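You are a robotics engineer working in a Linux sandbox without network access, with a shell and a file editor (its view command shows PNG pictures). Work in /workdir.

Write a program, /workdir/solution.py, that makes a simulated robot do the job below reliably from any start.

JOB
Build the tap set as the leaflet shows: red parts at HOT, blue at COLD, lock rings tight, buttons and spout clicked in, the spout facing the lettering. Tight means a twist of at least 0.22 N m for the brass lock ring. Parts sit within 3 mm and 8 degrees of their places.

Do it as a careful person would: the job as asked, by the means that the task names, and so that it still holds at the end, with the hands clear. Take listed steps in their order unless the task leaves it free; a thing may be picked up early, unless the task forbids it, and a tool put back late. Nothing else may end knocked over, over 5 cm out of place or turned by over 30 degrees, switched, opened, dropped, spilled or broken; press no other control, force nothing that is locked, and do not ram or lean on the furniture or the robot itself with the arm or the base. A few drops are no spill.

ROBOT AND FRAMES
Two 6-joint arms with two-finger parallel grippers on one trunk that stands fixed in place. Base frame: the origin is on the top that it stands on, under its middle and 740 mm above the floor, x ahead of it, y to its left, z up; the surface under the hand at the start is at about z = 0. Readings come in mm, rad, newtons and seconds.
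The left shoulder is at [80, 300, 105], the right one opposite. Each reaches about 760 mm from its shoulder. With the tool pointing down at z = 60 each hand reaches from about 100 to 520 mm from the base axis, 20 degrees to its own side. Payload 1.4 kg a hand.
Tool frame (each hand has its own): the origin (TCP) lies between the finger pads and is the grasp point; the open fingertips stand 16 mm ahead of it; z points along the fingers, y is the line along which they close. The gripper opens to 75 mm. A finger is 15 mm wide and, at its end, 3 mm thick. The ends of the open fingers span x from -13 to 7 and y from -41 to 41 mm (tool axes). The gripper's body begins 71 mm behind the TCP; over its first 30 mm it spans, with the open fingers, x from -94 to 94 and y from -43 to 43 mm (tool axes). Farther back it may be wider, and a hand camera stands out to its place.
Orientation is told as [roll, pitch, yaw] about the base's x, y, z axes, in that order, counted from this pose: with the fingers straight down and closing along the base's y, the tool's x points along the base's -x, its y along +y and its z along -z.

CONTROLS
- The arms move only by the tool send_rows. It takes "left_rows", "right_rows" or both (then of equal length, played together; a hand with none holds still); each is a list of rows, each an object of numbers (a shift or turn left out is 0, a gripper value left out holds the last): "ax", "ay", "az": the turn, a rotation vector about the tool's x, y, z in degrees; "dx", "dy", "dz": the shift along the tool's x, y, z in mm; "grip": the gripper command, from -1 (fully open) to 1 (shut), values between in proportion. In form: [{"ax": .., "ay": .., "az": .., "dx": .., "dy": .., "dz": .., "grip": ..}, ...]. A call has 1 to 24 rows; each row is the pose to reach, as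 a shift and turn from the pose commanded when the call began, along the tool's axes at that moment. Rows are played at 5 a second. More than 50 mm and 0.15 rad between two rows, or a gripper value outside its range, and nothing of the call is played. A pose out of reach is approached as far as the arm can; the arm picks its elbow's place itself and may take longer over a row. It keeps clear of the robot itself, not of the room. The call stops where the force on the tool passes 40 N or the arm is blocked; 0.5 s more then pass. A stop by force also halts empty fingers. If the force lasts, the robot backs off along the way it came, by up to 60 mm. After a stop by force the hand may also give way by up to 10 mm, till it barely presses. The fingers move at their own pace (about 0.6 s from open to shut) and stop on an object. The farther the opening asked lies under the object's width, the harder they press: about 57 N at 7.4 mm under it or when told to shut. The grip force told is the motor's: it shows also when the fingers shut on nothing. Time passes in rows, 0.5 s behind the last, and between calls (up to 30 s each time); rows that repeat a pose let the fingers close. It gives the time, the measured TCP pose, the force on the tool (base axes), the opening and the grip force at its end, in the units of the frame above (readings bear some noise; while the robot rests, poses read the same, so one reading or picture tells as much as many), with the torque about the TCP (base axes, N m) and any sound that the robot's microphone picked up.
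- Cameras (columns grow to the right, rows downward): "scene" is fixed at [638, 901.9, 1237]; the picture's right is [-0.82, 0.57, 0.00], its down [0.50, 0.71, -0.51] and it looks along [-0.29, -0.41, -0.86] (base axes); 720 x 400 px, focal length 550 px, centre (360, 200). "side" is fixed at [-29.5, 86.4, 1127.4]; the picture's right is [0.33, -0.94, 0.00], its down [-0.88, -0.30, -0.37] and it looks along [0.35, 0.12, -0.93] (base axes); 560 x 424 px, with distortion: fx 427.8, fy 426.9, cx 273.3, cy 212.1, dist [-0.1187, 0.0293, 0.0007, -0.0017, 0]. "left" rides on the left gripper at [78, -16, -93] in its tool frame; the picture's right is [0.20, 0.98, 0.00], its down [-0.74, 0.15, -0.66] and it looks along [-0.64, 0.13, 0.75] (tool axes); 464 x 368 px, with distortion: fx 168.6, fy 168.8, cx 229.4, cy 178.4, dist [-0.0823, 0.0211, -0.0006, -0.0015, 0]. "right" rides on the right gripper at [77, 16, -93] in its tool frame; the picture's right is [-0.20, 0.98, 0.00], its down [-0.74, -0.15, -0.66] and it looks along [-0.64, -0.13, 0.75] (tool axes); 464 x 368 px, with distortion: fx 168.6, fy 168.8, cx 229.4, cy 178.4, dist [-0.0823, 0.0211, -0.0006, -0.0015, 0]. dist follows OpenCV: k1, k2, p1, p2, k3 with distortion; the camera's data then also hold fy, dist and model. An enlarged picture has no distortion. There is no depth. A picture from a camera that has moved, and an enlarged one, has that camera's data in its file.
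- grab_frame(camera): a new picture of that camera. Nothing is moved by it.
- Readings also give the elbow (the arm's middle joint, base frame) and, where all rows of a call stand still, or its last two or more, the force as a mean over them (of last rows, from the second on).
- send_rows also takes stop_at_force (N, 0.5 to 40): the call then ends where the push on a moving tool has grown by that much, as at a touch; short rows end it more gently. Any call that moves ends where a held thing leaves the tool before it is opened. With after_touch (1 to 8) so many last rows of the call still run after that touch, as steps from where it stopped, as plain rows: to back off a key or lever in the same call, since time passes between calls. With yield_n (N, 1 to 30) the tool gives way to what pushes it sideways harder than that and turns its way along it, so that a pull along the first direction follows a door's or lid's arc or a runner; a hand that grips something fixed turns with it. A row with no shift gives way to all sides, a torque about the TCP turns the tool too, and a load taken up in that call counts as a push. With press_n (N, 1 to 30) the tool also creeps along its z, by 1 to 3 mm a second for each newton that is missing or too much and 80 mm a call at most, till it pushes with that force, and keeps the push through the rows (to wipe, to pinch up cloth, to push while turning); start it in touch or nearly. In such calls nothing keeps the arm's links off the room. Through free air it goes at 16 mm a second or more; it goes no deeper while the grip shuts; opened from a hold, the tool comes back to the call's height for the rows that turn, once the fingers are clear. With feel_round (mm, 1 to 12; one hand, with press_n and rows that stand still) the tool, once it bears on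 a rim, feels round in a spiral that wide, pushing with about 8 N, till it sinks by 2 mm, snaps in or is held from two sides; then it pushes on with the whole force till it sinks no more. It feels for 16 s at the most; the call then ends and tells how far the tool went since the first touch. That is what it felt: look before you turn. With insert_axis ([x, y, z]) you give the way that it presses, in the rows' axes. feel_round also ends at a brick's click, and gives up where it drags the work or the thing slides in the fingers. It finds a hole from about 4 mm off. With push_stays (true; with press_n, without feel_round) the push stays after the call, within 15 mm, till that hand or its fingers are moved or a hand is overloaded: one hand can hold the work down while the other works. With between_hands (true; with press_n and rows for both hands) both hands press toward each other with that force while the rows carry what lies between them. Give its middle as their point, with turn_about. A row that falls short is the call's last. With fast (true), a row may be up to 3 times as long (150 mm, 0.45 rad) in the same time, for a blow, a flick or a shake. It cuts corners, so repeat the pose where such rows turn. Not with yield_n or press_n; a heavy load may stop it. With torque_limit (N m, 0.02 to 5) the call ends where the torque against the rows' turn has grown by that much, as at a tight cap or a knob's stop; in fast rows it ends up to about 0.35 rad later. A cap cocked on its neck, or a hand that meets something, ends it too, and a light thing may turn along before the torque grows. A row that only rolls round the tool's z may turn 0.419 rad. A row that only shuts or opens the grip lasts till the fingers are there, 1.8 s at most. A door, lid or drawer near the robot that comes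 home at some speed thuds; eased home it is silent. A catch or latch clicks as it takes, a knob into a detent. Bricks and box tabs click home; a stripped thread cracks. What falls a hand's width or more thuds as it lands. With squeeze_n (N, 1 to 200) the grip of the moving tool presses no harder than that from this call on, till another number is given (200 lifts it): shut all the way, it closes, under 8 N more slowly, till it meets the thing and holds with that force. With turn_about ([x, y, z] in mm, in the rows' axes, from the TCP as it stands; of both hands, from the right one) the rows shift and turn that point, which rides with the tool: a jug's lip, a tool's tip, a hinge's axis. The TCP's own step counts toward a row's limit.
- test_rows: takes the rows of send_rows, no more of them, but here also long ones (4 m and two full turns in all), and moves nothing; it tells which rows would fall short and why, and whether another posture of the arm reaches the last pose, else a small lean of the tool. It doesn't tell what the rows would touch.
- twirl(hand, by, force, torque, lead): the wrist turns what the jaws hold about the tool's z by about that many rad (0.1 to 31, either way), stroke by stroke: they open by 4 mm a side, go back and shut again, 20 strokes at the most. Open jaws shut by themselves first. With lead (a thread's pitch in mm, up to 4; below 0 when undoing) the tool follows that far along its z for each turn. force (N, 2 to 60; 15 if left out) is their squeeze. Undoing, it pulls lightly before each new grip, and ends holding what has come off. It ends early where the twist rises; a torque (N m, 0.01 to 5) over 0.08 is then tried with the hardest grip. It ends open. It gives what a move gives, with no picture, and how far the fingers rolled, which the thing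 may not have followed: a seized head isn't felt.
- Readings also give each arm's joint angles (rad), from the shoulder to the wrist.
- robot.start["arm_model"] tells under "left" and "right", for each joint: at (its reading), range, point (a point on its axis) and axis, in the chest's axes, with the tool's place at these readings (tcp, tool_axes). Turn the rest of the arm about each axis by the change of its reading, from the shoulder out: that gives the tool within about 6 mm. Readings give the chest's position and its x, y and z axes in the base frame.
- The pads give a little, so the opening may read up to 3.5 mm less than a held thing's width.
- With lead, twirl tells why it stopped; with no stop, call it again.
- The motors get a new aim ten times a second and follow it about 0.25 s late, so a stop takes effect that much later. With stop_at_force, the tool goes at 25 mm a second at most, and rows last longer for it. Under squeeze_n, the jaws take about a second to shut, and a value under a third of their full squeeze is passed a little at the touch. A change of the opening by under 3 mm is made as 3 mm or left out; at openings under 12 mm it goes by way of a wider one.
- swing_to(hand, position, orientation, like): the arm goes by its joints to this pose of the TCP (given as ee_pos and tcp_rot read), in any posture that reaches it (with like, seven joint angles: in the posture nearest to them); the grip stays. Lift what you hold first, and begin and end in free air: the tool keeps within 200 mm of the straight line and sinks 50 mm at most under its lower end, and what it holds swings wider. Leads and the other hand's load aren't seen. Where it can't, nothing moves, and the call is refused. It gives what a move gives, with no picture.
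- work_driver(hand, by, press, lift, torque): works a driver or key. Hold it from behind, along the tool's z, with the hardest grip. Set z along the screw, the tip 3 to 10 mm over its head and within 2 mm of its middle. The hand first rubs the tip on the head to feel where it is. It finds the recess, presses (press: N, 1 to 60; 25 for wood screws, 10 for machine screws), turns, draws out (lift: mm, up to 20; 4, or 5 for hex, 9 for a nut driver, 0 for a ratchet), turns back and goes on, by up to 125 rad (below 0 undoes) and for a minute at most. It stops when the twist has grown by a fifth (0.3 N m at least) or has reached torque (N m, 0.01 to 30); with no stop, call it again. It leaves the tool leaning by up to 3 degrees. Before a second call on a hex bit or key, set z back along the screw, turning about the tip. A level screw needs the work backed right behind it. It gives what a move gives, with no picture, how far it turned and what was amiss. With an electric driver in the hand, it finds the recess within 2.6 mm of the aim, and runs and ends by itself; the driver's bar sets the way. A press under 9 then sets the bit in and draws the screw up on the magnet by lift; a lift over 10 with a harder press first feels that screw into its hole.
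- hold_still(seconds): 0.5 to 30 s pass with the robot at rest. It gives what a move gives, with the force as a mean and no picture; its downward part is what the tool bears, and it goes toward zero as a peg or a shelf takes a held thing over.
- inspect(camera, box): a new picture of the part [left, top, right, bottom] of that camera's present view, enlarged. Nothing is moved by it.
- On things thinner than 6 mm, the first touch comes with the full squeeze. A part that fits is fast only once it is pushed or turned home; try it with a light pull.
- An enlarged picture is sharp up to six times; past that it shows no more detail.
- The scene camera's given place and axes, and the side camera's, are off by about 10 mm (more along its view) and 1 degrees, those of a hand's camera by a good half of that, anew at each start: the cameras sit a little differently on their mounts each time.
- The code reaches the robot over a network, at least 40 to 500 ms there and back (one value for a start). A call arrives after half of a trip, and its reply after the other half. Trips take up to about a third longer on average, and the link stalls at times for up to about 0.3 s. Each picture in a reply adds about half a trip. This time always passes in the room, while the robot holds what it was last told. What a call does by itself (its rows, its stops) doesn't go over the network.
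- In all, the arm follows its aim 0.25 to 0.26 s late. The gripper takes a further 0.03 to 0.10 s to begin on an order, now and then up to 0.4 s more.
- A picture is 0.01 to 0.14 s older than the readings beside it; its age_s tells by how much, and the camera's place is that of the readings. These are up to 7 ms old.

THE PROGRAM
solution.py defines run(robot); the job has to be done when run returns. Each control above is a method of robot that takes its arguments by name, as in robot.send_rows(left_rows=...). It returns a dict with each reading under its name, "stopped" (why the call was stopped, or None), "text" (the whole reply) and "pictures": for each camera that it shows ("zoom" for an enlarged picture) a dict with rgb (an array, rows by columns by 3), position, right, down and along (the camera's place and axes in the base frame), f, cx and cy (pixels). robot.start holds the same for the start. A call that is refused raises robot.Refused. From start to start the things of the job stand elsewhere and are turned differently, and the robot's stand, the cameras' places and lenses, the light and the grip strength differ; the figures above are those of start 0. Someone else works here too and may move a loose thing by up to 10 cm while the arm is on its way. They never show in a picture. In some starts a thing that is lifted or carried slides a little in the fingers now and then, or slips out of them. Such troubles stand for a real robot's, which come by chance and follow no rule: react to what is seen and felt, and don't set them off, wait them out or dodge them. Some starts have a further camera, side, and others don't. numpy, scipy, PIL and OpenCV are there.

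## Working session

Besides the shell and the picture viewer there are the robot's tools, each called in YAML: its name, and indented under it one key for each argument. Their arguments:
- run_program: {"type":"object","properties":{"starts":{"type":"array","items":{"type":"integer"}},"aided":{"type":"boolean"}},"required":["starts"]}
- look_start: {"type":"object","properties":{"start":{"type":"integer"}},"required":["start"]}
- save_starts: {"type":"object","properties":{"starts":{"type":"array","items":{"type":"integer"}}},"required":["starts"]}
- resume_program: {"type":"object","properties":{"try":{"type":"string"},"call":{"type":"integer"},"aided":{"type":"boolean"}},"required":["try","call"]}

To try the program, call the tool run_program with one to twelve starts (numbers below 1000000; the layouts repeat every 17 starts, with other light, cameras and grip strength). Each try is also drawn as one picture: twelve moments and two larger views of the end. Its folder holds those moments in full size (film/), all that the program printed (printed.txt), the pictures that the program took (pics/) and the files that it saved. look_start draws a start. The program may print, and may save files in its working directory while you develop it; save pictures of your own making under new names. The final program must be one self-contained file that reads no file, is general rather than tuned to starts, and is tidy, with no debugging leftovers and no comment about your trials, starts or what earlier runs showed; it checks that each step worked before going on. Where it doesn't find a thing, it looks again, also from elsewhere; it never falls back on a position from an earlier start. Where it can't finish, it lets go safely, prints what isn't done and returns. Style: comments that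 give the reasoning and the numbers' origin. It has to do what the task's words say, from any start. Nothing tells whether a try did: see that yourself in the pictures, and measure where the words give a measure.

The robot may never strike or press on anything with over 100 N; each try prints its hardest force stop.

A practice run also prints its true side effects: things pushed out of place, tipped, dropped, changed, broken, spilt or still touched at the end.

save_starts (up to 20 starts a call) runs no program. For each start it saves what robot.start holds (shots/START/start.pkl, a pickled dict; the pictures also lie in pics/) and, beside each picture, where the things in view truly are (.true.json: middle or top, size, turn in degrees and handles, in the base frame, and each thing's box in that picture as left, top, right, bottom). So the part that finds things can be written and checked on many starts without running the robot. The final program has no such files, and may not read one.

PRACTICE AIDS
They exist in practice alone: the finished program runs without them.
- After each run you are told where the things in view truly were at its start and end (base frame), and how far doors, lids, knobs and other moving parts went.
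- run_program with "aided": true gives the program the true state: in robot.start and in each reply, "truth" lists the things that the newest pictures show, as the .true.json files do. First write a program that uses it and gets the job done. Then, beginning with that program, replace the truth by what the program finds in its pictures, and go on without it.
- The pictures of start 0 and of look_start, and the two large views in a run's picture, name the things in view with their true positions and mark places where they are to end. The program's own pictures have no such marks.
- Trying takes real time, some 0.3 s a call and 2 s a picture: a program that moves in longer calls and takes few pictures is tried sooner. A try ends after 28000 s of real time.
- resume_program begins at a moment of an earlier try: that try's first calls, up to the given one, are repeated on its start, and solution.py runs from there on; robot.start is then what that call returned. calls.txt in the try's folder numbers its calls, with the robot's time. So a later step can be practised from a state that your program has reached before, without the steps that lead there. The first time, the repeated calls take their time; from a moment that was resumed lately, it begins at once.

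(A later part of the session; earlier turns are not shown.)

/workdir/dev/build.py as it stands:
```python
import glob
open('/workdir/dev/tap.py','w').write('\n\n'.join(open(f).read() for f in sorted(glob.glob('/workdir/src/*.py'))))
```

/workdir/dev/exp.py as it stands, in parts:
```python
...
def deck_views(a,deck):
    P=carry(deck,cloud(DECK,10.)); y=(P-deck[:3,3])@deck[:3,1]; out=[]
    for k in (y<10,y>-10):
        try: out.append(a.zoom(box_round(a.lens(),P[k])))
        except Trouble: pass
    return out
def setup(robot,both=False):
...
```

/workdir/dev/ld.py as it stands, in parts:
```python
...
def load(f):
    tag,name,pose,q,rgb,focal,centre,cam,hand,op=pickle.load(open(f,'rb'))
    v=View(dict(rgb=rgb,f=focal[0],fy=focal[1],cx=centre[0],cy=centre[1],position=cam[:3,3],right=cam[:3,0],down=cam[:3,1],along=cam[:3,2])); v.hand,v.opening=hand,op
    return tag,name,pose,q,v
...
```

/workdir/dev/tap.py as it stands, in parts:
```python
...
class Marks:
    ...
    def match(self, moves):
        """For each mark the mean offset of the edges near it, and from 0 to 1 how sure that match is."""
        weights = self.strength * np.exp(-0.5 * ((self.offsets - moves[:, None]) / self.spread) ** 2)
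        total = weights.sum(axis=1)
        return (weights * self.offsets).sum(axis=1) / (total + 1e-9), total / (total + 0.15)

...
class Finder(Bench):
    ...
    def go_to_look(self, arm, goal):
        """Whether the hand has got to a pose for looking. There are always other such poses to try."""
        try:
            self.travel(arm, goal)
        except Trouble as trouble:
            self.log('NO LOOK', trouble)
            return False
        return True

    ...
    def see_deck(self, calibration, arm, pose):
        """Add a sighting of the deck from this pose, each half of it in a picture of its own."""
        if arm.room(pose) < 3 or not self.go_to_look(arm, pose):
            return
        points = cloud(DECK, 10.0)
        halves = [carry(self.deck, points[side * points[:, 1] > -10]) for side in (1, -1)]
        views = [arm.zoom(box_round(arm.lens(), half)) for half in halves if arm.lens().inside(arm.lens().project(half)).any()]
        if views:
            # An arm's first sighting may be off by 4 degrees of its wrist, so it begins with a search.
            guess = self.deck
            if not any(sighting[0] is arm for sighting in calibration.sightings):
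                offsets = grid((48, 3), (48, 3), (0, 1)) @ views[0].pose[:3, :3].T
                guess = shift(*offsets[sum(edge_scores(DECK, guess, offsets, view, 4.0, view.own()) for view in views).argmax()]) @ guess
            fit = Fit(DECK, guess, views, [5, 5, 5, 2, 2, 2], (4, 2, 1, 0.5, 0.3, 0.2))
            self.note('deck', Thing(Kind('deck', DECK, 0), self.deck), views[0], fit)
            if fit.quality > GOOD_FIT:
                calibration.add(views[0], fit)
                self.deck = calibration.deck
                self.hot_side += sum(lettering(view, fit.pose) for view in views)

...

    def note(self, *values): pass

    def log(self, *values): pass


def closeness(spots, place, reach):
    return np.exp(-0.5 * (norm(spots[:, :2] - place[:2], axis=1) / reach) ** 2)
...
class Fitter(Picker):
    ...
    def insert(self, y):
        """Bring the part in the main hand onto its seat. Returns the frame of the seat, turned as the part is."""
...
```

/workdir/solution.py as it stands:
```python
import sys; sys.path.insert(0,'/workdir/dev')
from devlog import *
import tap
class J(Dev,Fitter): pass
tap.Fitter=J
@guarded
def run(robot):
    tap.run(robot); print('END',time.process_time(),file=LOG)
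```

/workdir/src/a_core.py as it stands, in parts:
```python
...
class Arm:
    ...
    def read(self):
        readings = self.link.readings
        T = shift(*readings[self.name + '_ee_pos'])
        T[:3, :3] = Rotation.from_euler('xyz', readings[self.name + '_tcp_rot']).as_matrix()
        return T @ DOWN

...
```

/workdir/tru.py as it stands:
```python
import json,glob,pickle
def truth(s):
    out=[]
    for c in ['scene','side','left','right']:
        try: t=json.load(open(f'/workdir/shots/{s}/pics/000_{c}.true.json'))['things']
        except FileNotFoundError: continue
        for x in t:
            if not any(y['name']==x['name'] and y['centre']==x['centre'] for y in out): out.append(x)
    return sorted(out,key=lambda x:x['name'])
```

```bash
cd /workdir; cat src/d_colour.py src/e_room.py src/f_calib.py
```

```text
# ----------------------------------------------------------------------------------------------
# Colours
# ----------------------------------------------------------------------------------------------

def tones(view):
    """Warmth (red against blue), greenness and lightness of each pixel. As logarithms, shade has no
    effect on the first two."""
    if not hasattr(view, 'tones'):
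        r, g, b = np.moveaxis(np.log(cv2.GaussianBlur(view.rgb.astype(np.float32), (0, 0), 0.8) + 8), -1, 0)
        view.tones = np.stack([r - b, g - (r + b) / 2, (r + g + b) / 3], axis=-1)
    return view.tones


def coloured(view, material):
    """The pixels that may show this material. Warmth and greenness are about 1.0 and -0.4 for red, -0.8
    and -0.1 for blue, 0.8 and 0.2 for brass, 0.4 and 0.14 for gold, and near 0 for the table and chrome."""
    warm, green, _ = np.moveaxis(tones(view), -1, 0)
    if material == RED:
        return (warm > 0.35) & (green < -0.14)
    if material == BLUE:
        return warm < -0.45
    if material in (BRASS, GOLD):
        return (warm > 0.22) & (green > 0.12 * warm)
    return (warm > 0.3) & (np.abs(green) < 0.15) if material == WOOD else np.abs(warm) < 0.35


def appearance(view, shape, pose, others):
    """How much of a shape's near side is in sight, and the share of the right colour on that one of its
    materials which has the least."""
    points, faces = shape.scatter(900)
    eye, materials = carry(inv(pose), view.eye), shape.materials[faces]
    near = (np.sum(unit(eye - points) * shape.normals[faces], axis=1) > 0.3) & ~shape.hides(eye, points)
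    points = carry(pose, points)
    seen = near & in_sight(view, points, others)
    pixels = view.project(points)
    picks = [(m, seen & (materials == m)) for m in set(materials) - {DARK}]
    shares = [look_up(view, coloured(view, m), pixels[pick]).mean() for m, pick in picks if pick.sum() > 4]
    return seen.sum() / near.sum(), min(shares, default=0.0)


def blobs(view, mask, z):
    """The patches of a mask: their middles (base frame) if they lie at height z, and their widths in mm."""
    count, labels, stats, middles = cv2.connectedComponentsWithStats(mask.astype(np.uint8))
    keep = (stats[:, cv2.CC_STAT_AREA] >= 6) & (np.arange(count) > 0)
    if not keep.any():
        return np.zeros((0, 3)), np.zeros(0)
    places = view.at_height(middles[keep], z)
    depth = (places - view.eye) @ view.pose[:3, 2]
    # Toward the picture's rim a pixel covers less of a thing than at its centre.
    areas = stats[keep, cv2.CC_STAT_AREA] * (depth / view.focal[0]) ** 2 * depth / norm(places - view.eye, axis=1)
    return places, np.sqrt(areas * 4 / np.pi)
# ----------------------------------------------------------------------------------------------
# Room to move
# ----------------------------------------------------------------------------------------------

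@functools.lru_cache(64)
def cloud(shape, spacing):
    return shape.scatter(int(shape.areas.sum() / spacing ** 2))[0]


def dense(shape, pose):
    return carry(pose, cloud(shape, 1.2 if shape.radius < 180 else 2.5))


@functools.lru_cache(64)
def hand_cloud(opening):
    """Points on the hand, densest at the fingertips, which come nearest to things."""
    corners = prism([*FINGER[:-1], (*FINGER[-2][:4], TIP)], DARK).skins[0][0][1:-1]
    rails = [np.linspace(a, b, n).reshape(-1, 3) for a, b, n in zip(corners[:-1], corners[1:], (1, 2, 6, 7, 2))]
    tip = np.linspace(corners[-2:, :2].reshape(-1, 3), corners[-2:, :1:-1].reshape(-1, 3), 2).reshape(-1, 3)
    finger = np.vstack([*rails, tip, corners.mean(axis=1)]) + [0, opening / 2, 0]
    # The bulky parts count 4 mm larger than they are, since they are farther from what the camera measures.
    bulk = [shape.middle + (shape.high - shape.low + 8) / 2 * grid((1, 0.5), (1, 0.5), (1, 1)) for shape in (BODY, CAMERA, WRIST)]
    return np.vstack([finger, finger * [1, -1, 1], *bulk])


class Heights:
    """The height of whatever stands at each place, for keeping clear of it."""

    CELL, CORNER, SIZE = 2.0, np.array([-300.0, -1100.0]), (650, 1100)

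    def __init__(self, things, below=np.inf):
        self.maps = {0: np.zeros(self.SIZE, np.float32)}
        for shape, pose in things:
            points = dense(shape, pose)
            points = points[points[:, 2] < below]
            np.maximum.at(self.maps[0], self.cells(points), points[:, 2].astype(np.float32))

    def cells(self, points):
        index = np.clip(((points[..., :2] - self.CORNER) / self.CELL).astype(int), 0, np.subtract(self.SIZE, 1))
        return index[..., 0], index[..., 1]

    def at(self, points, margin):
        """The greatest height within this margin of each point."""
        if margin not in self.maps:
            disc = cv2.getStructuringElement(cv2.MORPH_ELLIPSE, (2 * int(margin / self.CELL) + 1,) * 2)
            self.maps[margin] = cv2.dilate(self.maps[0], disc)
        return self.maps[margin][self.cells(points)]

    def clearance(self, poses, points, margin):
        """For each pose, how far the lowest of the points stays over what is within the margin."""
        placed = carry(poses, points)
        return np.min(placed[..., 2] - self.at(placed, margin), axis=-1)

    def shows(self, eyes, points):
        """Whether nothing stands between each eye and each point."""
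        ways = unit(eyes[..., None, :] - points)
        return np.all([self.at(p, 2) <= p[..., 2] + 2 for p in (points + ways * d for d in (8, 16, 28, 42, 60, 80, 110, 150))], axis=0)


class Cover:
    """What the known things hide in a view, in cells of 0.01 rad, with a rim of one cell for their errors."""

    def __init__(self, view, things):
        self.view, self.cell = view, view.focal[0] / 100
        self.depth = np.full((view.size[::-1] / self.cell).astype(int) + 1, 1e4, np.float32)
        points = np.vstack([dense(*thing) for thing in things])
        pixels = view.project(points)
        seen = view.inside(pixels, 0)
        np.minimum.at(self.depth, self.cells(pixels[seen]), norm(points[seen] - view.eye, axis=1).astype(np.float32))
        self.depth = cv2.erode(self.depth, np.ones((3, 3)))

    def cells(self, pixels):
        index = (np.clip(pixels, 0, self.view.size - 1) / self.cell).astype(int)
        return index[..., 1], index[..., 0]

    def shows(self, points, pixels):
        return self.view.inside(pixels) & (norm(points - self.view.eye, axis=-1) < self.depth[self.cells(pixels)] + 12)


def arm_depths(arm, poses, heights):
    """For each pose of the hand, how deep the arm's links (35 mm in radius) reach into what stands below them."""
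    bones = arm.bones(poses)
    return np.max(heights.at(bones, 36) + 35 - bones[..., 2], axis=-1)


def plan_route(arm, goal, heights, points):
    """True poses from where the arm is to the goal that keep these points (tool axes) and the arm well clear."""
    def depths(poses, margin):
        return np.maximum(-heights.clearance(poses, points, margin), arm_depths(arm, poses, heights))

    ends = np.array([arm.pose, goal])
    a, b = joints = arm.joints(ends)
    folded = arm.joints(arm.around(0, 200, 270, 35))
    shares = np.r_[0:1:6j, 1.08:1.92:13j, 2:3:6j]
    refused = []
    for boldness in (1, 2, 3):
        # Two waypoints: each end drawn some way toward a high, folded posture, and a little at random.
        draws = RANDOM.random((160, 2, 8))
        draws[0, :, :2] = 0
        vias = joints + draws[..., :1] * (folded - joints) * [0, 1, 1, 1, 0.7, 0]
        vias += boldness * draws[..., 1:2] * (draws[..., 2:] - 0.5) * [20, 30, 30, 30, 20, 0]
        vias[1:] = np.clip(vias[1:], *(arm.limits + [8, -8]).T)
        knots = np.concatenate([np.tile(a, (len(vias), 1, 1)), vias, np.tile(b, (len(vias), 1, 1))], axis=1)
        poses = arm.chain(np.maximum(1 - np.abs(shares[:, None] - np.arange(4)), 0) @ knots)[0]
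        lengths = norm(np.diff(carry(poses, [(0, 0, 0), (0, 0, -150)]), axis=1), axis=-1).mean(axis=-1)
        # The arm trails and cuts corners by up to 20 mm, and a part not yet seen may stand 76 mm high.
        lack = (np.maximum(depths(poses, 6) + 10, 0) + 0.15 * np.maximum(depths(poses, 24) + 10, 0) + 0.5 * np.maximum(5 - arm.room(poses), 0)
                + 0.03 * np.maximum(86 - lowest(poses, points), 0))
        costs = np.sum(lengths * (1 + (lack[:, 1:] + lack[:, :-1]) / 2), axis=1)
        ways = [np.concatenate([arm.joint_way(A, B) for A, B in zip(best[:-1], best[1:])]) for best in arm.chain(knots[np.argsort(costs)[:5]])[0]]
        ways = [way for way in ways if depths(way, 6).max() < max(depths(ends, 6).max() + 3, 0)]
        for way in ways:
            if arm.allows(way):
                return way
        refused += ways
    if refused:      # the robot then leaves out only what it must
        return refused[0]
    raise Trouble('the %s arm finds no free way' % arm.name)
# ----------------------------------------------------------------------------------------------
# Calibration
# ----------------------------------------------------------------------------------------------

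# Likely sizes of an arm's errors, in the order of Arm.set_errors: the camera's (from the robot's
# description), the motors' zeros (the wrist's are the largest), and the joints' give.
LIKELY_ERRORS = np.array([4, 4, 7, 0.6, 0.6, 0.6, 0.7, 0.4, 0.4, 3, 3, 3, 0.15, 0.15, 0.5, 0.7, 30, 30, 10, 0.7, 1.0])


def box_round(view, points, rim=12):
    """The smallest box of the picture's proportions that holds those of the points that are in view."""
    pixels = view.project(points)
    pixels = pixels[view.inside(pixels, -20)]
    if not len(pixels):
        raise Trouble('the place to look at is out of view')
    low, high = pixels.min(axis=0) - rim, pixels.max(axis=0) + rim
    half = view.size / 2 * np.clip(np.max((high - low) / view.size), 1 / 6, 0.95)      # sharp up to six times
    middle = np.clip((low + high) / 2, half, view.size - half)
    return np.r_[middle - half, middle + half]


def zoom_on(arm, shape, poses, margin):
    """An enlarged picture that holds a shape in any of these poses, with a margin in mm."""
    points = carry(poses, cloud(shape, shape.radius / 6)).reshape(-1, 1, 3)
    return arm.zoom(box_round(arm.lens(), (points + margin * np.vstack([np.eye(3), -np.eye(3)])).reshape(-1, 3), 6))


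class Calibration:
    """Finds the arms' errors and the deck's place from sightings of the fingertips and of the deck."""

    def __init__(self, arms):
        self.arms, self.deck, self.fingers, self.sightings = arms, None, {}, []

    def see_fingers(self, arm):
        tips = fingers(round(arm.opening, 1), 4)
        view = arm.zoom(box_round(arm.lens(), carry(arm.pose, cloud(fingers(round(arm.opening, 1), 3), 3.0)), 25))
        offsets = grid((16, 2), (16, 2), (28, 4)) @ view.pose[:3, :3].T      # four times the likely error
        found = offsets[np.argmax(edge_scores(tips, view.hand, offsets, view, 1.2))]
        fit = Fit(tips, shift(*found) @ view.hand, [view], [4, 4, 4, 0.7, 0.7, 0.7], past_hand=False)
        if fit.quality < 0.55:
            return False
        self.fingers[arm] = inv(view.pose) @ fit.pose
        self.solve()
        return True

    def add(self, view, fit):
        # Besides the fit's own error, the joints' play moves the deck by some 0.4 mm and 0.15 degrees.
        spread = inv(fit.information + 0.01 * np.eye(6)) * 4 + np.diag([0.4, 0.4, 0.4, 0.15, 0.15, 0.12]) ** 2
        self.sightings.append((view.arm, view.read, inv(view.pose) @ fit.pose, np.linalg.cholesky(inv(spread)).T))
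        if self.deck is None:
            self.deck = shift(*fit.pose[:2, 3], DECK_HEIGHT) @ turn('z', heading(fit.pose[:, 0]))
        self.solve()

    def solve(self):
        def misfit(x):
            deck = shift(x[0], x[1], DECK_HEIGHT) @ turn('z', x[2])
            parts = []
            for arm, errors in zip(self.arms, x[3:].reshape(2, -1)):
                arm.set_errors(errors)
                # However the motors are off, the fingertips start within some millimetres of their reading.
                parts += [errors / LIKELY_ERRORS, gap(arm.first, arm.true_pose(arm.first))[:3] / 5]
                if arm in self.fingers:
                    parts.append(gap(arm.mount @ self.fingers[arm], np.eye(4)) / [0.3, 0.3, 0.3, 0.4, 0.4, 0.4])
                own = [s[1:] for s in self.sightings if s[0] is arm]
                if own:
                    reads, seen, weights = map(np.array, zip(*own))
                    parts.append((weights @ gap(arm.true_pose(reads) @ arm.mount @ seen, deck)[..., None]).ravel())
            return np.concatenate(parts)

        place = np.zeros(3) if self.deck is None else np.r_[self.deck[:2, 3], heading(self.deck[:, 0])]
        self.result = least_squares(misfit, np.concatenate([place, *(arm.errors for arm in self.arms)]), loss='soft_l1', f_scale=2.0)
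        x = self.result.x
        misfit(x)
        if self.sightings:
            self.deck = shift(x[0], x[1], DECK_HEIGHT) @ turn('z', x[2])
```

```bash
cd /workdir; cat dev/devlog.py; cat dev/feas.py; cat dev/ld.py; cat dev/lg.sh; cat /tmp/v3.py; cat dev/draw.py
```

```text
import sys,pickle,time,traceback,copy; sys.path.insert(0,'/workdir/dev')
import draw
from tap import *
KIND={'red valve':RED_VALVE,'blue valve':BLUE_VALVE,'silver bell cover':BELL,'gold cross handle':HANDLE,'gold spout collar':COLLAR,'brass lock ring':RING,'red button':RED_BUTTON,'blue button':BLUE_BUTTON,'silver spout':SPOUT,'valve block':BLOCK,'tap set leaflet':LEAFLET}
LOG=open('log.txt','w',buffering=1)
def fmt(v): return np.array2string(np.array(v,float),precision=2,suppress_small=True,max_line_width=300) if isinstance(v,np.ndarray) or isinstance(v,list) and v and not isinstance(v[0],str) else '%.2f'%v if isinstance(v,(float,np.floating)) else str(v)
def pack(v): return dict(rgb=v.rgb,f=v.focal[0],fy=v.focal[1],cx=v.centre[0],cy=v.centre[1],dist=v.dist,position=v.pose[:3,3],right=v.pose[:3,0],down=v.pose[:3,1],along=v.pose[:3,2],hand=v.hand,opening=v.opening,arm=v.arm.name)
class Dev:
    n=0
    def log(s,*v): print('%4.0f'%s.link.readings['clock'],*map(fmt,v),file=LOG)
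    def note(s,tag,thing,view,fit,*more):
        if tag=='map': return pickle.dump((s.deck,[(t.kind.name,t.pose) for t in s.things],[a.errors for a in s.arms]),open('found.pkl','wb'))
        Dev.n+=1; D=dict(tag=tag,deck=s.deck,things=[(t.kind.name,t.pose) for t in s.things])
        if fit is None:
            D.update(view=pack(thing),more=view if tag=='seed' else view and view[:1]); s.log('#%d'%Dev.n,tag,thing.arm.name,thing.eye.round(),'cpu %.0f'%time.process_time())
        else:
            ref=view.hand@view.arm.held if tag=='held' else thing.pose
            s.log('#%d'%Dev.n,tag,thing.kind.name,fit.quality,*more,fit.pose[:3,3].round() if tag=='try' else gap(ref,fit.pose),*([(inv(view.hand)@fit.pose)[:3,3]] if tag=='held' else []))
            D.update(view=pack(view),name=thing.kind.name,pose=fit.pose,guess=ref,q=fit.quality,more=more)
            cv2.imwrite(f'{Dev.n:03d}_{tag}.jpg',draw.overlay(view,[(thing.shape,fit.pose)],k=1)[::-1,::-1])
        pickle.dump(D,open(f'{Dev.n:03d}.pkl','wb'))
SEEN={}; ARMS=[]
_init=Arm.__init__
def init(self,*a): _init(self,*a); ARMS.append(self)
Arm.__init__=init
_call=Link.call
def call(self,control,**kw):
    r=_call(self,control,**kw)
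    for t in (r.get('truth') or []):
        L=SEEN.setdefault(t['name'],[]); c=np.array(t['centre']); two=t['name'] in ('silver bell cover','gold cross handle','brass lock ring')
        o=min(L,key=lambda o:norm(o[0]-c),default=None)
        if o is None or two and norm(o[0]-c)>30: L.append([c,t['yaw'],t['tilt'],self.readings['clock']]); continue
        if (norm(o[0]-c)>1.8 or abs(t['tilt']-o[2])>3) and not any(a.load and KIND[t['name']] is a.load.kind for a in ARMS) and c[2]<58+80*('leaflet' in t['name'] or 'spout' in t['name']):
            print('%4.0f'%self.readings['clock'],'MOVED',t['name'],o[0],'->',c,'yaw',o[1],t['yaw'],'tilt',t['tilt'],'since %.0f'%o[3],file=LOG)
        o[:]=c,t['yaw'],t['tilt'],self.readings['clock']
    if control not in ('inspect','grab_frame','test_rows'):
        odd={k:v for k,v in r.items() if (not k.startswith(('left','right','chest','clock','text','pictures','truth','stopped in','hardest','stops so far')) or 'reach' in k) and v is not None}
        if odd: print('%4.0f'%r.get('clock',0),'>>',control,str(odd)[:400],file=LOG)
    return r
Link.call=call
MOV=open('moves.txt','w',buffering=1)
_play=Arm.play
def play(self,goals,rest=0,**o):
    want=goals[-1]
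    try: _play(self,goals,rest,**o)
    finally:
        R=self.link.readings
        print('%4.0f'%R['clock'],self.name[0],sys._getframe(2).f_code.co_name,sys._getframe(3).f_code.co_name,len(goals),'at',fmt(self.pose[:3,3].round(1)),'q',fmt(self.joints(self.read).round()),'cmd-read',fmt(self.joints(want)-self.joints(self.read)),'F',fmt(R[self.name+'_ft_force']),file=MOV)
Arm.play=play
def guarded(f):
    def g(robot):
        try: f(robot)
        except BaseException: traceback.print_exc(file=LOG); print('CRASH')
    return g

class Proxy:
    def __init__(s,robot,n): s.r=robot; s.start=pickle.load(open(f'/workdir/shots/{n}/start.pkl','rb'))
    def __getattr__(s,k): return getattr(s.r,k)
BY={k.name:k for k in KIND.values()}
def resumed(J,robot,run,number,held=None):
    """A job object as it stood at picture 'number' of an earlier run (held: number of the last 'held' picture)."""
    j=J(Proxy(robot,int(run.split('start')[1])))
    D=pickle.load(open(f'/workdir/runs/{run}/{number:03d}.pkl','rb')); F=pickle.load(open(f'/workdir/runs/{run}/found.pkl','rb'))
    j.link.readings.update(robot.start); j.deck=D['deck']; j.choose(j.arms[int(j.deck[1,3]<0)]); j.hot_side=1
    for a,e in zip(j.arms,F[2]): a.set_errors(e); a.anchor()
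    j.things=[Thing(BY[n],p) for n,p in D['things']]
    for t in j.things:
        g=gap(j.deck,t.pose); t.fitted=abs(g[0])<0.01 and min(abs(g[1]-y) for y in (-100,0,100))<0.01 and t.kind is not SPOUT
    if held:
        H=pickle.load(open(f'/workdir/runs/{run}/{held:03d}.pkl','rb')); a=j.arms[H['view']['arm']=='right']
        a.load=[t for t in j.things if t.kind.name==H['name'] and not t.fitted][0]; a.held=inv(H['view']['hand'])@H['pose']
    return j
def tr(j,name='silver spout'):
    r=j.link.call('grab_frame',camera='scene')
    return [(t['centre'],t['yaw'],t['tilt']) for t in r['truth'] if t['name']==name]
import sys,pickle,glob,time; sys.path.insert(0,'/workdir/dev'); sys.path.insert(0,'/workdir')
from ld import *
from tru import truth
N={'red valve':RED_VALVE,'blue valve':BLUE_VALVE,'silver bell cover':BELL,'gold cross handle':HANDLE,'gold spout collar':COLLAR,'brass lock ring':RING,'red button':RED_BUTTON,'blue button':BLUE_BUTTON,'silver spout':SPOUT,'valve block':BLOCK,'tap set leaflet':LEAFLET}
class R:
    def __init__(s,n): s.start=pickle.load(open(f'/workdir/shots/{n}/start.pkl','rb'))
def layout(n,noise=0,seed=0):
    fs=[f for f in sorted(glob.glob('/workdir/runs/*/found.pkl')) if int(f.split('start')[-1].split('/')[0])%17==n]
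    if not fs: return None
    deck,F=pickle.load(open(fs[-1],'rb'))[:2]
    j=Fitter(R(n)); j.deck=deck; j.choose(j.arms[int(deck[1,3]<0)])
    r=np.random.default_rng(seed)
    for t in truth(n):
        k=N[t['name']]
        if k in (SPOUT,LEAFLET,BLOCK):
            p=[p for m,p in F if m==k.name]
            if not p: print('no',k.name); continue
            p=p[0]; p=shift(*(t['centre']-carry(p,k.shape.middle))*[1,1,k is SPOUT])@p if k is not LEAFLET else p
        else: p=shift(*t['centre'][:2])@turn('z',t['yaw'])
        j.things.append(Thing(k,shift(*r.normal(size=2)*noise)@p))
    return j
STEPS=[(RED_VALVE,100),(BLUE_VALVE,-100)]+[(k,y) for k in (RING,BELL,HANDLE) for y in (100,-100)]+[(RED_BUTTON,100),(BLUE_BUTTON,-100),(COLLAR,0),(SPOUT,0)]
if __name__=='__main__':
  for n in map(int,sys.argv[2:]):
    j=layout(n%17,float(sys.argv[1]),n)
    if j is None: continue
    out=[]; t0=time.time()
    for k,y in STEPS:
        c=[t for t in j.things if t.kind is k and not t.fitted]
        if not c: continue
        t=min(c,key=lambda t:norm(t.middle-(j.deck@shift(y=y))[:3,3])); txt=k.name[:6]+':'
        for it in range(5):
            cost,g=j.direct_grip(t,y)
            det,arm,g2,p=j.better_place(t,y) if cost>100 else (np.inf,)*4
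            if det+30<cost: txt+=' %s%.0f/%.0f>'%('m' if arm is j.main else 'h',det,cost); t.pose=p
            elif g is None: txt+=' STUCK%s'%t.middle.round(); break
            else: txt+=' %.0f'%cost; break
        t.pose,t.fitted=j.deck@shift(y=y,z=k.home if k is not RING else 4.5),True; out.append(txt)
    print(n,j.deck[:2,3].round(),'|'.join(out),'%.0fs'%(time.time()-t0),flush=True)
import sys,pickle,glob; sys.path.insert(0,'/workdir/dev'); sys.path.insert(0,'/workdir')
from draw import *
def load(f):
    tag,name,pose,q,rgb,focal,centre,cam,hand,op=pickle.load(open(f,'rb'))
    v=View(dict(rgb=rgb,f=focal[0],fy=focal[1],cx=centre[0],cy=centre[1],position=cam[:3,3],right=cam[:3,0],down=cam[:3,1],along=cam[:3,2])); v.hand,v.opening=hand,op
    return tag,name,pose,q,v
K={k.name:k for k in (RED_VALVE,BLUE_VALVE,RING,BELL,HANDLE,RED_BUTTON,BLUE_BUTTON,COLLAR,SPOUT,BLOCK)}
K['leaflet']=LEAFLET
def load2(f):
    D=pickle.load(open(f,'rb')); v=View(D['view']); v.hand,v.opening=D['view']['hand'],D['view']['opening']
    D['standing']=[(POLE,np.eye(4)),(FOOT,shift(60,300)),(FOOT,shift(60,-300))]+[(K[n].shape,p) for n,p in D['things']]+[(DECK,D['deck'])]
    return D,v
class R0:
    def __init__(s,n): s.start=pickle.load(open(f'/workdir/shots/{n%17}/start.pkl','rb'))
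def job(run,number):
    j=Fitter(R0(int(run.split('start')[1]))); D,v=load2(f'/workdir/runs/{run}/{number:03d}.pkl'); F=pickle.load(open(f'/workdir/runs/{run}/found.pkl','rb'))
    j.deck=D['deck']; j.choose(j.arms[int(j.deck[1,3]<0)])
    for a,e in zip(j.arms,F[2]): a.set_errors(e)
    j.things=[Thing(K[n],p) for n,p in D['things']]
    for t in j.things:
        g=gap(j.deck,t.pose); t.fitted=abs(g[0])<0.01 and min(abs(g[1]-y) for y in (-100,0,100))<0.01
    return j,D,v
Arm.allows=lambda *a:True
Arm.may_work_at=lambda *a:True
#!/bin/bash
# lg.sh run [starts]: short account of each try
r=$1; shift
for d in $(ls -d /workdir/runs/${r}_start* | sort -t t -k3 -n); do s=${d##*start}; [ -n "$1" ] && [[ ! " $* " =~ " $s " ]] && continue
echo "== $s"; grep -E "TROUBLE|NO LOOK|>> |Error|END|turn spout|MOVED (valve block|tap set)" $d/log.txt | grep -v -E "torque grew|'heard': 'snap'" | cut -c1-220 | head -${N:-14}; done
import sys; sys.path.insert(0,'/workdir/dev')
from ld import *
run=sys.argv[1]; ims=[]
for n in sys.argv[3:]:
    r=run
    if ':' in n: r,n=n.split(':')
    D,v=load2(f'/workdir/runs/{r}/{int(n):03d}.pkl'); k=K[D['name']]
    f=Fit(k.shape,D['pose'],[v],[2,2,2,3,3,3],(0.8,0.5,0.3,0.2))
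    im=cv2.resize(overlay(v,[(k.shape,f.pose)],k=2,crop=1.15)[::-1,::-1],(420,420)).copy(); cv2.putText(im,'%s %.2f'%(n,f.quality),(5,20),0,0.6,(255,255,255),1); ims.append(im)
show(ims,int(sys.argv[2]),320)
import sys; sys.path.insert(0,'/workdir/dev')
from tap import *
from mont import mont
np.set_printoptions(suppress=True,linewidth=200,precision=2)
def overlay(view,items,k=2,gamma=0.8,crop=None,own=True):
    """items: (shape,pose) list"""
    im=((view.rgb[...,::-1]/255.)**gamma*255).astype(np.uint8); im=cv2.resize(im,None,fx=k,fy=k,interpolation=cv2.INTER_CUBIC)
    allp=[]
    for shape,pose in items:
        n,a=shape.edges(carry(inv(pose),view.eye),max(3.0/view.scale(carry(pose,shape.middle)),0.2))
        P=carry(pose,shape.marks(n,a)[0]); P=P[in_sight(view,P,[o for o in items if o[0] is not shape or o[1] is not pose]+(view.own() if own else []))]
        U=(view.project(P)+0.5)*k-0.5; allp.append(U)
        for u in U: cv2.circle(im,(int(u[0]*16),int(u[1]*16)),10,(0,255,0),-1,cv2.LINE_AA,4)
    if crop and sum(map(len,allp)):
        U=np.vstack(allp); c=(U.min(0)+U.max(0))/2; h=(U.max(0)-U.min(0)).max()*0.5*crop
        im=cv2.getRectSubPix(im,(int(2*h),int(2*h)),tuple(map(float,c)))
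    return im
def show(ims,cols=3,w=620,out='a'): mont(ims,f'/workdir/view/{out}.png',cols,w)
```

```bash
cd /workdir; cat > dev/header.txt <<'EOF'
"""Builds the tap set: valves, lock rings, bell covers, handles, buttons, collar and spout, in the leaflet's order.

The arms are soft and their readings are some millimetres and degrees off, so all fine moves are aimed by the
hands' cameras. Each thing has a model whose edges are fitted to enlarged pictures; the models' sizes were
measured in such pictures. The program
  1. calibrates each camera on its own fingertips, and both arms on the deck,
  2. reads the HOT side from the lettering and searches the table for the parts,
  3. takes each part, measures how it sits in the fingers, lowers it onto its seat, screws or presses it home,
     and checks its place with the hand open.
The arm nearer to the deck fits all parts. The other one passes it those that lie too far away.
After a mishap the hand is emptied, the part is looked for anew and the step is tried again.

Lengths are in mm, angles in degrees, forces in N and torques in N m.
"""
EOF
cat > dev/final.py <<'EOF'
import glob,re,ast,sys
src='\n\n'.join(open(f).read() for f in sorted(glob.glob('/workdir/src/*.py')))
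lines=[l for l in src.split('\n') if not re.match(r'\s*self\.(log|note)\(',l)]
s='\n'.join(lines)
s=s.replace("    def note(self, *values): pass\n\n    def log(self, *values): pass\n\n\n","\n")
s=s.replace("        except Trouble as trouble:\n            return False","        except Trouble:\n            return False")
s=open('/workdir/dev/header.txt').read()+s
s=re.sub(r'\n{4,}','\n\n\n',s)
ast.parse(s)
assert 'self.log' not in s and 'self.note' not in s
open('/workdir/solution.py','w').write(s.rstrip('\n')+'\n')
print(len(s.split('\n')),'lines; longest',max(map(len,s.split('\n'))))
EOF
python3 dev/final.py; python3 -m pyflakes solution.py; python3 -c "import pycodestyle" ; python3 -c "import solution"; awk 'length>150' solution.py | wc -l; awk 'length>130' solution.py | wc -l; awk 'length>120' solution.py | wc -l
```

```text
2350 lines; longest 224
8
56
104
python3.13: No module named pyflakes
Traceback (most recent call last):
  File "<string>", line 1, in <module>
    import pycodestyle
ModuleNotFoundError: No module named 'pycodestyle'
```

run_program:
  starts: [1004]

```text
start 1004: the program ran to its end; ended at 1610 s after 1086 calls; force stops 0; side effects: none; picture: runs/046_start1004/film.png
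truly, at the start (base frame, mm): red valve middle [265.0, -119.0, 38.0], turned 97.0 degrees; silver bell cover middle [320.0, -497.0, 19.0], turned -30.0 degrees; gold cross handle middle [148.0, -547.0, 11.0], turned -168.0 degrees; blue valve middle [149.0, -157.0, 38.0], turned 38.0 degrees; silver bell cover middle [231.0, -293.0, 19.0], turned -81.0 degrees; gold cross handle middle [492.0, -636.0, 11.0], turned 34.0 degrees; gold spout collar middle [514.0, 209.0, 7.0], turned 43.0 degrees; brass lock ring middle [249.0, 191.0, 8.0], turned -28.0 degrees; red button middle [267.0, -191.0, 6.0], turned 16.0 degrees; brass lock ring middle [377.0, 182.0, 8.0], turned 83.0 degrees; blue button middle [194.0, -221.0, 6.0], turned 89.0 degrees; silver spout middle [497.0, 65.0, 14.0], turned 90.0 degrees; tap set leaflet middle [618.0, -321.0, 133.0], turned -93.0 degrees; valve block middle [344.0, 55.0, 13.0], turned -90.0 degrees
truly, at the end (base frame, mm): red valve middle [339.0, -100.0, 86.0], turned 91.0 degrees; silver bell cover middle [339.0, -301.0, 75.0], turned -66.0 degrees; gold cross handle middle [339.0, -101.0, 105.0], turned -90.0 degrees; blue valve middle [339.0, -300.0, 86.0], turned -1.0 degrees; silver bell cover middle [338.0, -101.0, 75.0], turned -81.0 degrees; gold cross handle middle [339.0, -300.0, 105.0], turned 90.0 degrees; gold spout collar middle [339.0, -200.0, 63.0], turned 55.0 degrees; brass lock ring middle [339.0, -300.0, 69.0], turned -155.0 degrees; red button middle [339.0, -100.0, 122.0], turned 129.0 degrees; brass lock ring middle [339.0, -100.0, 69.0], turned -117.0 degrees; blue button middle [339.0, -300.0, 122.0], turned 109.0 degrees; silver spout middle [302.0, -200.0, 116.0], turned -90.0 degrees; valve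 block middle [343.0, 53.0, 13.0], turned -92.0 degrees
red valve: the right arm stopped: stopped in row 7 (right hand): the held thing left the tool; the commanded pose is now the measured one
red button: the fingers met something on their way to the red button
blue button: the blue button is not where it was
spout: it has not clicked in
The tap set is built.
```

View /workdir/runs/046_start1004/film.png

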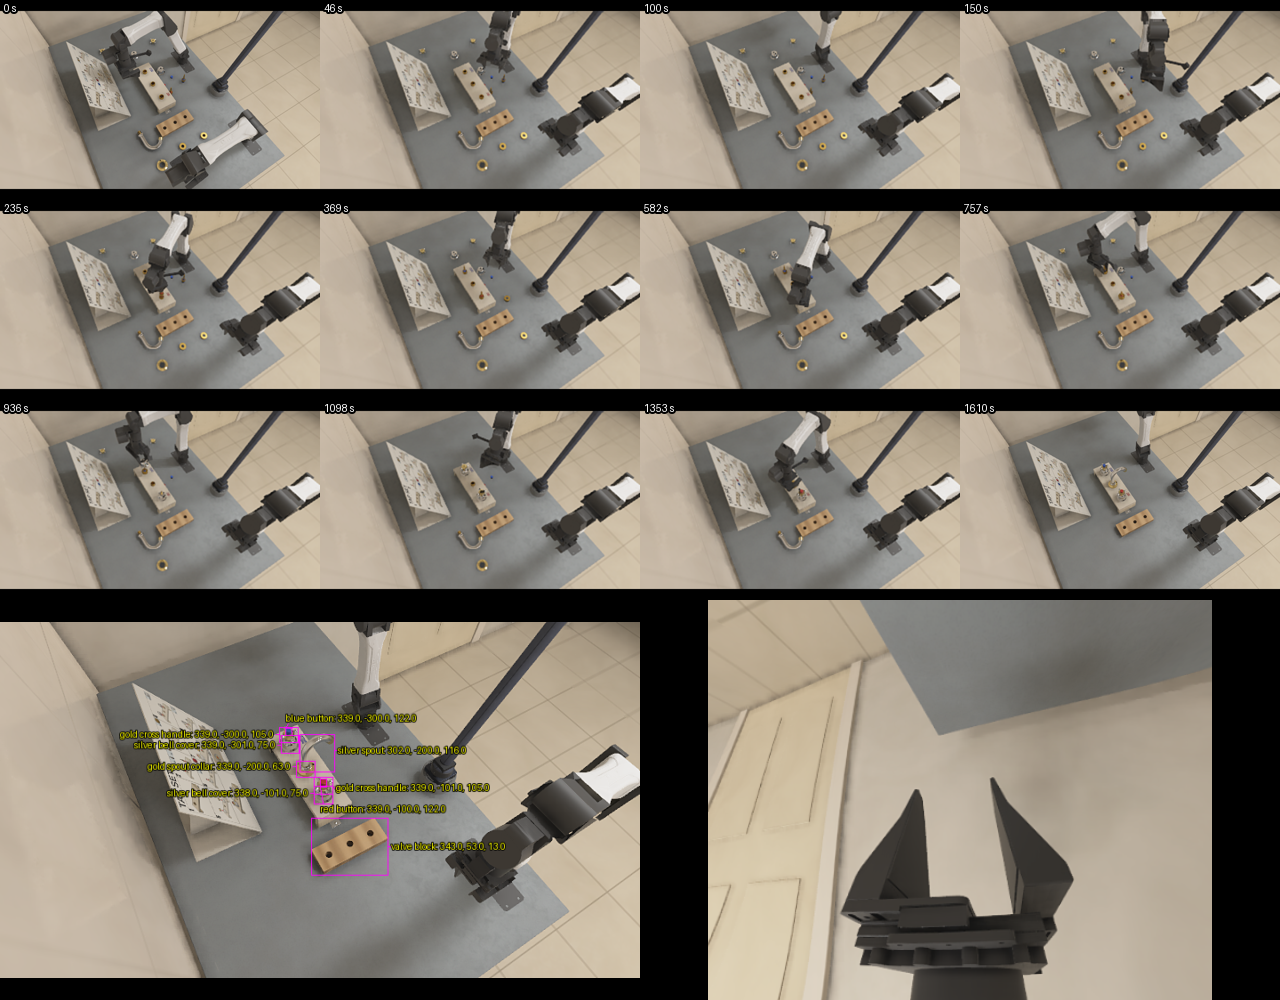

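```bash
cd /workdir; cp solution.py dev/final_046.py; grep -n -E "STEP|grip |costs|TROUBLE|seen|draw|MOVED|>>" runs/045_start17/log.txt | sed -n '/STEP red button/,$p' | cut -c1-200 | head -60; python3 - <<'EOF'
import sys; sys.path.insert(0,'/workdir')
from tru import truth
import pickle,glob,numpy as np
for n in range(17):
    fs=[f for f in sorted(glob.glob('/workdir/runs/*/found.pkl')) if int(f.split('start')[-1].split('/')[0])%17==n]
    deck=pickle.load(open(fs[-1],'rb'))[0]
    out=[]
    for t in truth(n):
        c=np.array(t['centre'])
        r=min(np.hypot(c[0]-60,c[1]-300),np.hypot(c[0]-60,c[1]+300))
        if r<150 and 'block' not in t['name']: out.append('%s(%d,%d) r%d'%(t['name'].split()[-1],c[0],c[1],r))
    print(n,deck[:2,3].round(),round(np.degrees(np.arctan2(deck[1,0],deck[0,0]))),out)
EOF
```

```text
253:1035 STEP red button 100.00
254:1035 costs 143.85 154.77
255:1035 grip left red button [114.88 375.2    6.33] lean 8.01 opening 75.00
256:1102 #154 seen red button 0.74 [-0.23 -1.08  2.23  0.07  0.11  4.15]
257:1106 >> send_rows {'left hand out of reach, approached as far as the arm can': "row 3 (row 3: the arm would meet the robot's body; short by 8.0 mm and 0.0 rad)"}
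258:1106 TROUBLE the left arm cannot get there
263:1116 STEP red button 100.00
264:1116 costs 185.29 201.76
265:1116 grip left red button [115.61 374.98   6.27] lean 15.08 opening 75.00
266:1182 #158 seen red button 0.63 [-2.69  0.05 12.1  -3.24 -6.07  1.02]
267:1188 TROUBLE the fingers shut to 0 mm on the red button
272:1202 STEP red button 100.00
273:1202 costs 107.41 120.60
274:1202 grip left red button [115.07 374.9    6.34] lean 0.59 opening 75.00
275:1230 #162 seen red button 0.79 [0.5  0.15 2.09 0.48 0.07 1.67]
276:1232 >> send_rows {'left hand out of reach, approached as far as the arm can': "row 1 (row 1: the arm would meet the robot's body; short by 11.0 mm and 0.035 rad)"}
277:1233 >> send_rows {'left hand out of reach, approached as far as the arm can': "row 1 (row 1: the arm would meet the robot's body; short by 13.0 mm and 0.035 rad)"}
278:1235 >> send_rows {'left hand out of reach, approached as far as the arm can': "row 1 (row 1: the arm would meet the robot's body; short by 13.0 mm and 0.035 rad)"}
279:1236 TROUBLE the left arm cannot get there
284:1246 STEP red button 100.00
285:1246 costs inf inf
286:1246 TROUBLE neither hand can take the red button where it lies
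294:1334 STEP red button 100.00
295:1334 costs inf inf
296:1334 TROUBLE neither hand can take the red button where it lies
301:1409 STEP red button 100.00
302:1409 costs inf inf
303:1409 TROUBLE neither hand can take the red button where it lies
308:1484 STEP red button 100.00
309:1484 costs inf inf
310:1484 TROUBLE neither hand can take the red button where it lies
315:1558 STEP red button 100.00
316:1558 costs inf inf
317:1558 TROUBLE neither hand can take the red button where it lies
0 [288. 199.] 0 ['button(118,378) r97', 'cover(196,299) r136']
1 [ 338. -200.] 0 []
2 [ 340. -296.] 0 ['button(182,-374) r142']
3 [341. 247.] 0 ['button(183,266) r127', 'valve(148,221) r118']
4 [ 337. -299.] -1 ['button(145,-206) r126']
5 [ 340. -299.] 0 ['handle(119,-426) r139']
6 [ 339. -199.] 0 []
7 [ 340. -200.] 0 ['ring(136,197) r128', 'cover(126,-414) r131']
8 [ 339. -200.] 0 []
9 [ 340. -200.] 0 ['button(176,-287) r116', 'valve(102,-189) r118']
10 [ 339. -198.] 0 ['cover(178,-365) r134', 'cover(165,-270) r109']
11 [ 339. -300.] 0 ['handle(135,-414) r136', 'valve(133,-234) r98']
12 [ 340. -200.] 0 ['ring(180,238) r135']
13 [ 340. -199.] 0 ['button(175,-232) r133', 'ring(128,216) r108']
14 [ 338. -199.] 0 ['cover(147,-241) r105']
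15 [ 240. -200.] 0 ['button(159,-238) r116', 'ring(-19,207) r122']
16 [ 340. -198.] 0 ['cover(156,-335) r102']
```

```bash
cd /workdir; awk '$1>=1090 && $1<=1240' runs/045_start17/moves.txt | cut -c1-190; echo; grep -E "STEP|grip |costs|TROUBLE|seen|draw|MOVED|>>" runs/045_start15/log.txt | sed -n '/STEP blue button/,$p' | cut -c1-200 | head; grep -l "draw out" runs/*/log.txt; grep -h -A4 "draw out" runs/*/log.txt | cut -c1-160 | head -40; cat dev/selfc.py | head -40
```

```text
1102 l follow route 14 at [118.1 400.3  63.8] q [ 43. -20. 123.  83.  -3.  32.] cmd-read [-0.    0.79  0.1  -0.33  0.33 -0.36] F [ 0.7 -0.5  0.8]
1104 l settle close_on 8 at [115.8 398.3  55.3] q [ 45. -19. 124.  81.  -3.  30.] cmd-read [-0.15  0.2   0.23 -0.29 -0.13 -0.11] F [ 0.4 -0.6  1.1]
1106 l glide reach 6 at [114.2 397.5  42.1] q [ 46. -18. 127.  78.  -3.  30.] cmd-read [ 0.65  2.11  4.93 -6.65 -0.42  0.81] F [0.2 0.2 0.1]
1109 l glide let_go 2 at [114.2 397.5  42.1] q [ 46. -18. 127.  78.  -3.  30.] cmd-read [-0.08  0.09  0.14 -0.2  -0.09 -0.06] F [0.4 0.2 0.1]
1112 l glide let_go 6 at [119.5 398.7  86.1] q [ 44. -19. 117.  89.  -3.  29.] cmd-read [-0.19 -0.25 -0.24  0.04  0.13 -0.31] F [-1.2  0.8 -2.2]
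1116 l follow route 9 at [120.1 484.2 214.4] q [ 54. -30.  95.  95.  -5.  81.] cmd-read [ 1.29 -0.17 -0.42  0.21  0.48  1.31] F [ 1.  -0.7 -1.5]
1182 l follow route 8 at [134.1 396.1  61.8] q [ 30. -14. 121.  84.  -7.  35.] cmd-read [-0.31  0.1  -0.15  0.38 -0.31 -0.38] F [-0.3  0.9  1.1]
1185 l settle close_on 8 at [121.9 398.6  64.8] q [ 39. -20. 123.  85.  -3.  43.] cmd-read [ 0.   -0.09 -0.12  0.05 -0.06  0.26] F [0.4 0.  0.5]
1187 l glide reach 6 at [116.9 398.4  30.8] q [ 40. -19. 130.  76.  -3.  45.] cmd-read [ 0.08  0.22  0.2  -0.25 -0.23  0.25] F [ 0.8 -0.6  0.5]
1191 l glide let_go 2 at [115.3 397.9  29.9] q [ 40. -19. 130.  76.  -3.  45.] cmd-read [-0.   -0.04 -0.06  0.01 -0.04  0.15] F [ 1.4 -0.2 -0.4]
1195 l glide let_go 6 at [121.6 399.   74.1] q [ 39. -20. 121.  87.  -3.  44.] cmd-read [-0.11 -0.16 -0.47  0.31  0.09 -0.11] F [-1.   1.5 -2.4]
1202 l play aim 4 at [113.8 492.6 178. ] q [ 87. -18.  93.  94.   3. -60.] cmd-read [-0.1   0.3  -0.76  0.42  0.07 -0.47] F [ 1.  -1.1 -2.3]
1202 l follow route 25 at [113.8 492.6 178. ] q [ 87. -18.  93.  94.   3. -60.] cmd-read [-0.1   0.3  -0.76  0.42  0.07 -0.47] F [ 1.  -1.1 -2.3]
1230 l follow route 8 at [138.3 382.8  64.1] q [ 65. -28. 125.  83.   1. -48.] cmd-read [ 0.05  0.01 -0.24  0.21 -0.35  0.49] F [0.7 2.  1.4]
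1232 l settle close_on 8 at [138.3 382.7  64.1] q [ 65. -28. 125.  83.   1. -48.] cmd-read [ 0.05 -0.25  1.62 -1.77 -0.63 -1.05] F [-0.6 -0.8  1. ]
1234 l settle close_on 8 at [138.2 382.8  63.3] q [ 65. -28. 125.  82.   1. -48.] cmd-read [ 0.02 -0.46  2.44 -2.63 -1.01 -1.78] F [ 0.  -0.1  0.7]
1236 l glide reach 7 at [138.6 383.8  62.2] q [ 65. -28. 126.  82.   1. -48.] cmd-read [  0.32   2.03  10.02 -12.2   -1.47  -2.24] F [ 0.4 -0.5  0.1]
1239 l glide let_go 2 at [138.4 384.5  59.6] q [ 65. -28. 126.  81.   1. -49.] cmd-read [-0.02 -0.33  0.95 -0.8  -0.5  -0.85] F [0.7 1.3 1.3]

1314 STEP blue button -100.00
1314 costs inf inf
1314 TROUBLE neither hand can take the blue button where it lies
1347 STEP blue button -100.00
1347 costs inf inf
1347 TROUBLE neither hand can take the blue button where it lies
1376 STEP blue button -100.00
1376 costs inf inf
1376 TROUBLE neither hand can take the blue button where it lies
1407 STEP blue button -100.00
runs/039_start11/log.txt
runs/045_start28/log.txt
1084 draw out 49.22 270.07 20.61 0.10
1100 #1 seen blue button 0.77 [ 0.05 -1.05  1.74 -0.22 -0.08  0.99]
1110 at [ 0.25 -0.76 -0.34  0.06  0.13  0.03]
1112 shut 16.70
1114 MOVED blue button [ 269. -322.    6.] -> [ 246. -321.    7.] yaw -102.0 -103.0 tilt 5 since 1112
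--
1296 draw out 56.28 228.77 17.29 15.86
1318 #141 seen blue button 0.64 [-1.08 -0.42  1.6   0.2  -0.58 -0.63]
1326 at [-0.05 -0.57 -0.13  0.02 -0.01  0.19]
1328 shut 16.50
1330 MOVED blue button [ 268. -322.    6.] -> [ 250. -306.    9.] yaw -103.0 -102.0 tilt 2 since 1328
import sys,pickle,collections,re; sys.path.insert(0,'dev')
from tap import *
from scipy.optimize import minimize, differential_evolution
np.set_printoptions(suppress=True,linewidth=200,precision=1)
D=pickle.load(open('runs/027_start0/probe.pkl','rb'))
D=[d for d in D if ("robot's body" in d[2] and 'row 1' not in d[2] and abs(d[1][0])<85) or 'fall short' not in d[2]]
bad=np.array(["robot's body" in t for _,_,t in D])
T=np.array([d[0] for d in D]); q=np.array([d[1] for d in D])
L=turn('z',-q[:,0])@shift(-60,-300,0)@T
print(len(D),bad.sum())
def score(d):
    o=np.argsort(d); b=bad[o]; err=np.cumsum(~b)+(b.sum()-np.cumsum(b)); k=err.argmin(); return err[k],d[o][k],d[bad].max(),(d[~bad]<d[bad].max()).sum()
def cap(P,x,z0,z1): return np.hypot(np.hypot(P[...,0]-x,P[...,1]),P[...,2]-np.clip(P[...,2],z0,z1)).min(-1)
for op in (75,):
    H=hand_cloud(op)
    for name,pts in (('all',H),('bulk',H[H[:,2]<-60]),('axis',np.linspace([-44,0,-166],[0,0,0],12)),('axis2',np.linspace([-44,0,-166],[-44,0,-70],12))):
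        P=carry(L,pts)
        best=min(((score(cap(P,x,0,z1)),x,z1) for x in (0,10,20,30) for z1 in (60,80,105,130,160)),key=lambda r:r[0][0])
        print(name,best)
def f(v):
    P=carry(L,np.linspace([v[0],0,v[1]],[v[2],0,v[3]],8)); d=cap(P,v[4],0,v[5])-v[6]
    return np.mean(np.logaddexp(0,np.where(bad,d,-d)/3)),d
r=differential_evolution(lambda v:f(v)[0],[(-80,20),(-260,-100),(-80,40),(-120,20),(-10,40),(40,200),(50,140)],seed=0,maxiter=60,tol=1e-3)
d=f(r.x)[1]; print(r.x,r.fun,score(d)); 
for k in np.argsort(-d*bad)[:8]: print(d[k].round(),L[k,:3,3],q[k],re.findall(r'short by [^;]*',D[k][2]))
print('---')
short=np.array([float((re.findall(r'short by ([\d.]+)',d[2]) or [0])[0]) for d in D])
W=shift(-60,-300,0)@T
H=hand_cloud(75); fing=H[H[:,2]>-66]
def box(P,lo,hi): return norm(np.maximum(np.maximum(lo-P,P-hi),0),axis=-1).min(-1)
F={}
for n,pts in (('fing',fing),('body',cloud(BODY,12)),('cam',cloud(CAMERA,12)),('wrist',cloud(WRIST,12))):
    F[n+' plate']=box(carry(W,pts),np.array([-45,-102,0]),np.array([45,102,20]))
    F[n+' col']=cap(carry(W,pts),0,0,70)
    F[n+' sh']=cap(carry(L,pts),20,105,105)
    a=np.radians(q[:,1]); u=np.stack([np.sin(a),0*a,np.cos(a)],-1)[:,None]; P=carry(L,pts)-[20,0,105]
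    F[n+' up']=norm(P-np.clip((P*u).sum(-1),0,200)[...,None]*u,axis=-1).min(-1)
hit=np.zeros(len(D),bool)
for k,v in F.items():
    s=np.sort(v[~bad]); print(k,s[:6],'catches',(v[bad]<s[1]).sum()); hit|=v<s[1]
```

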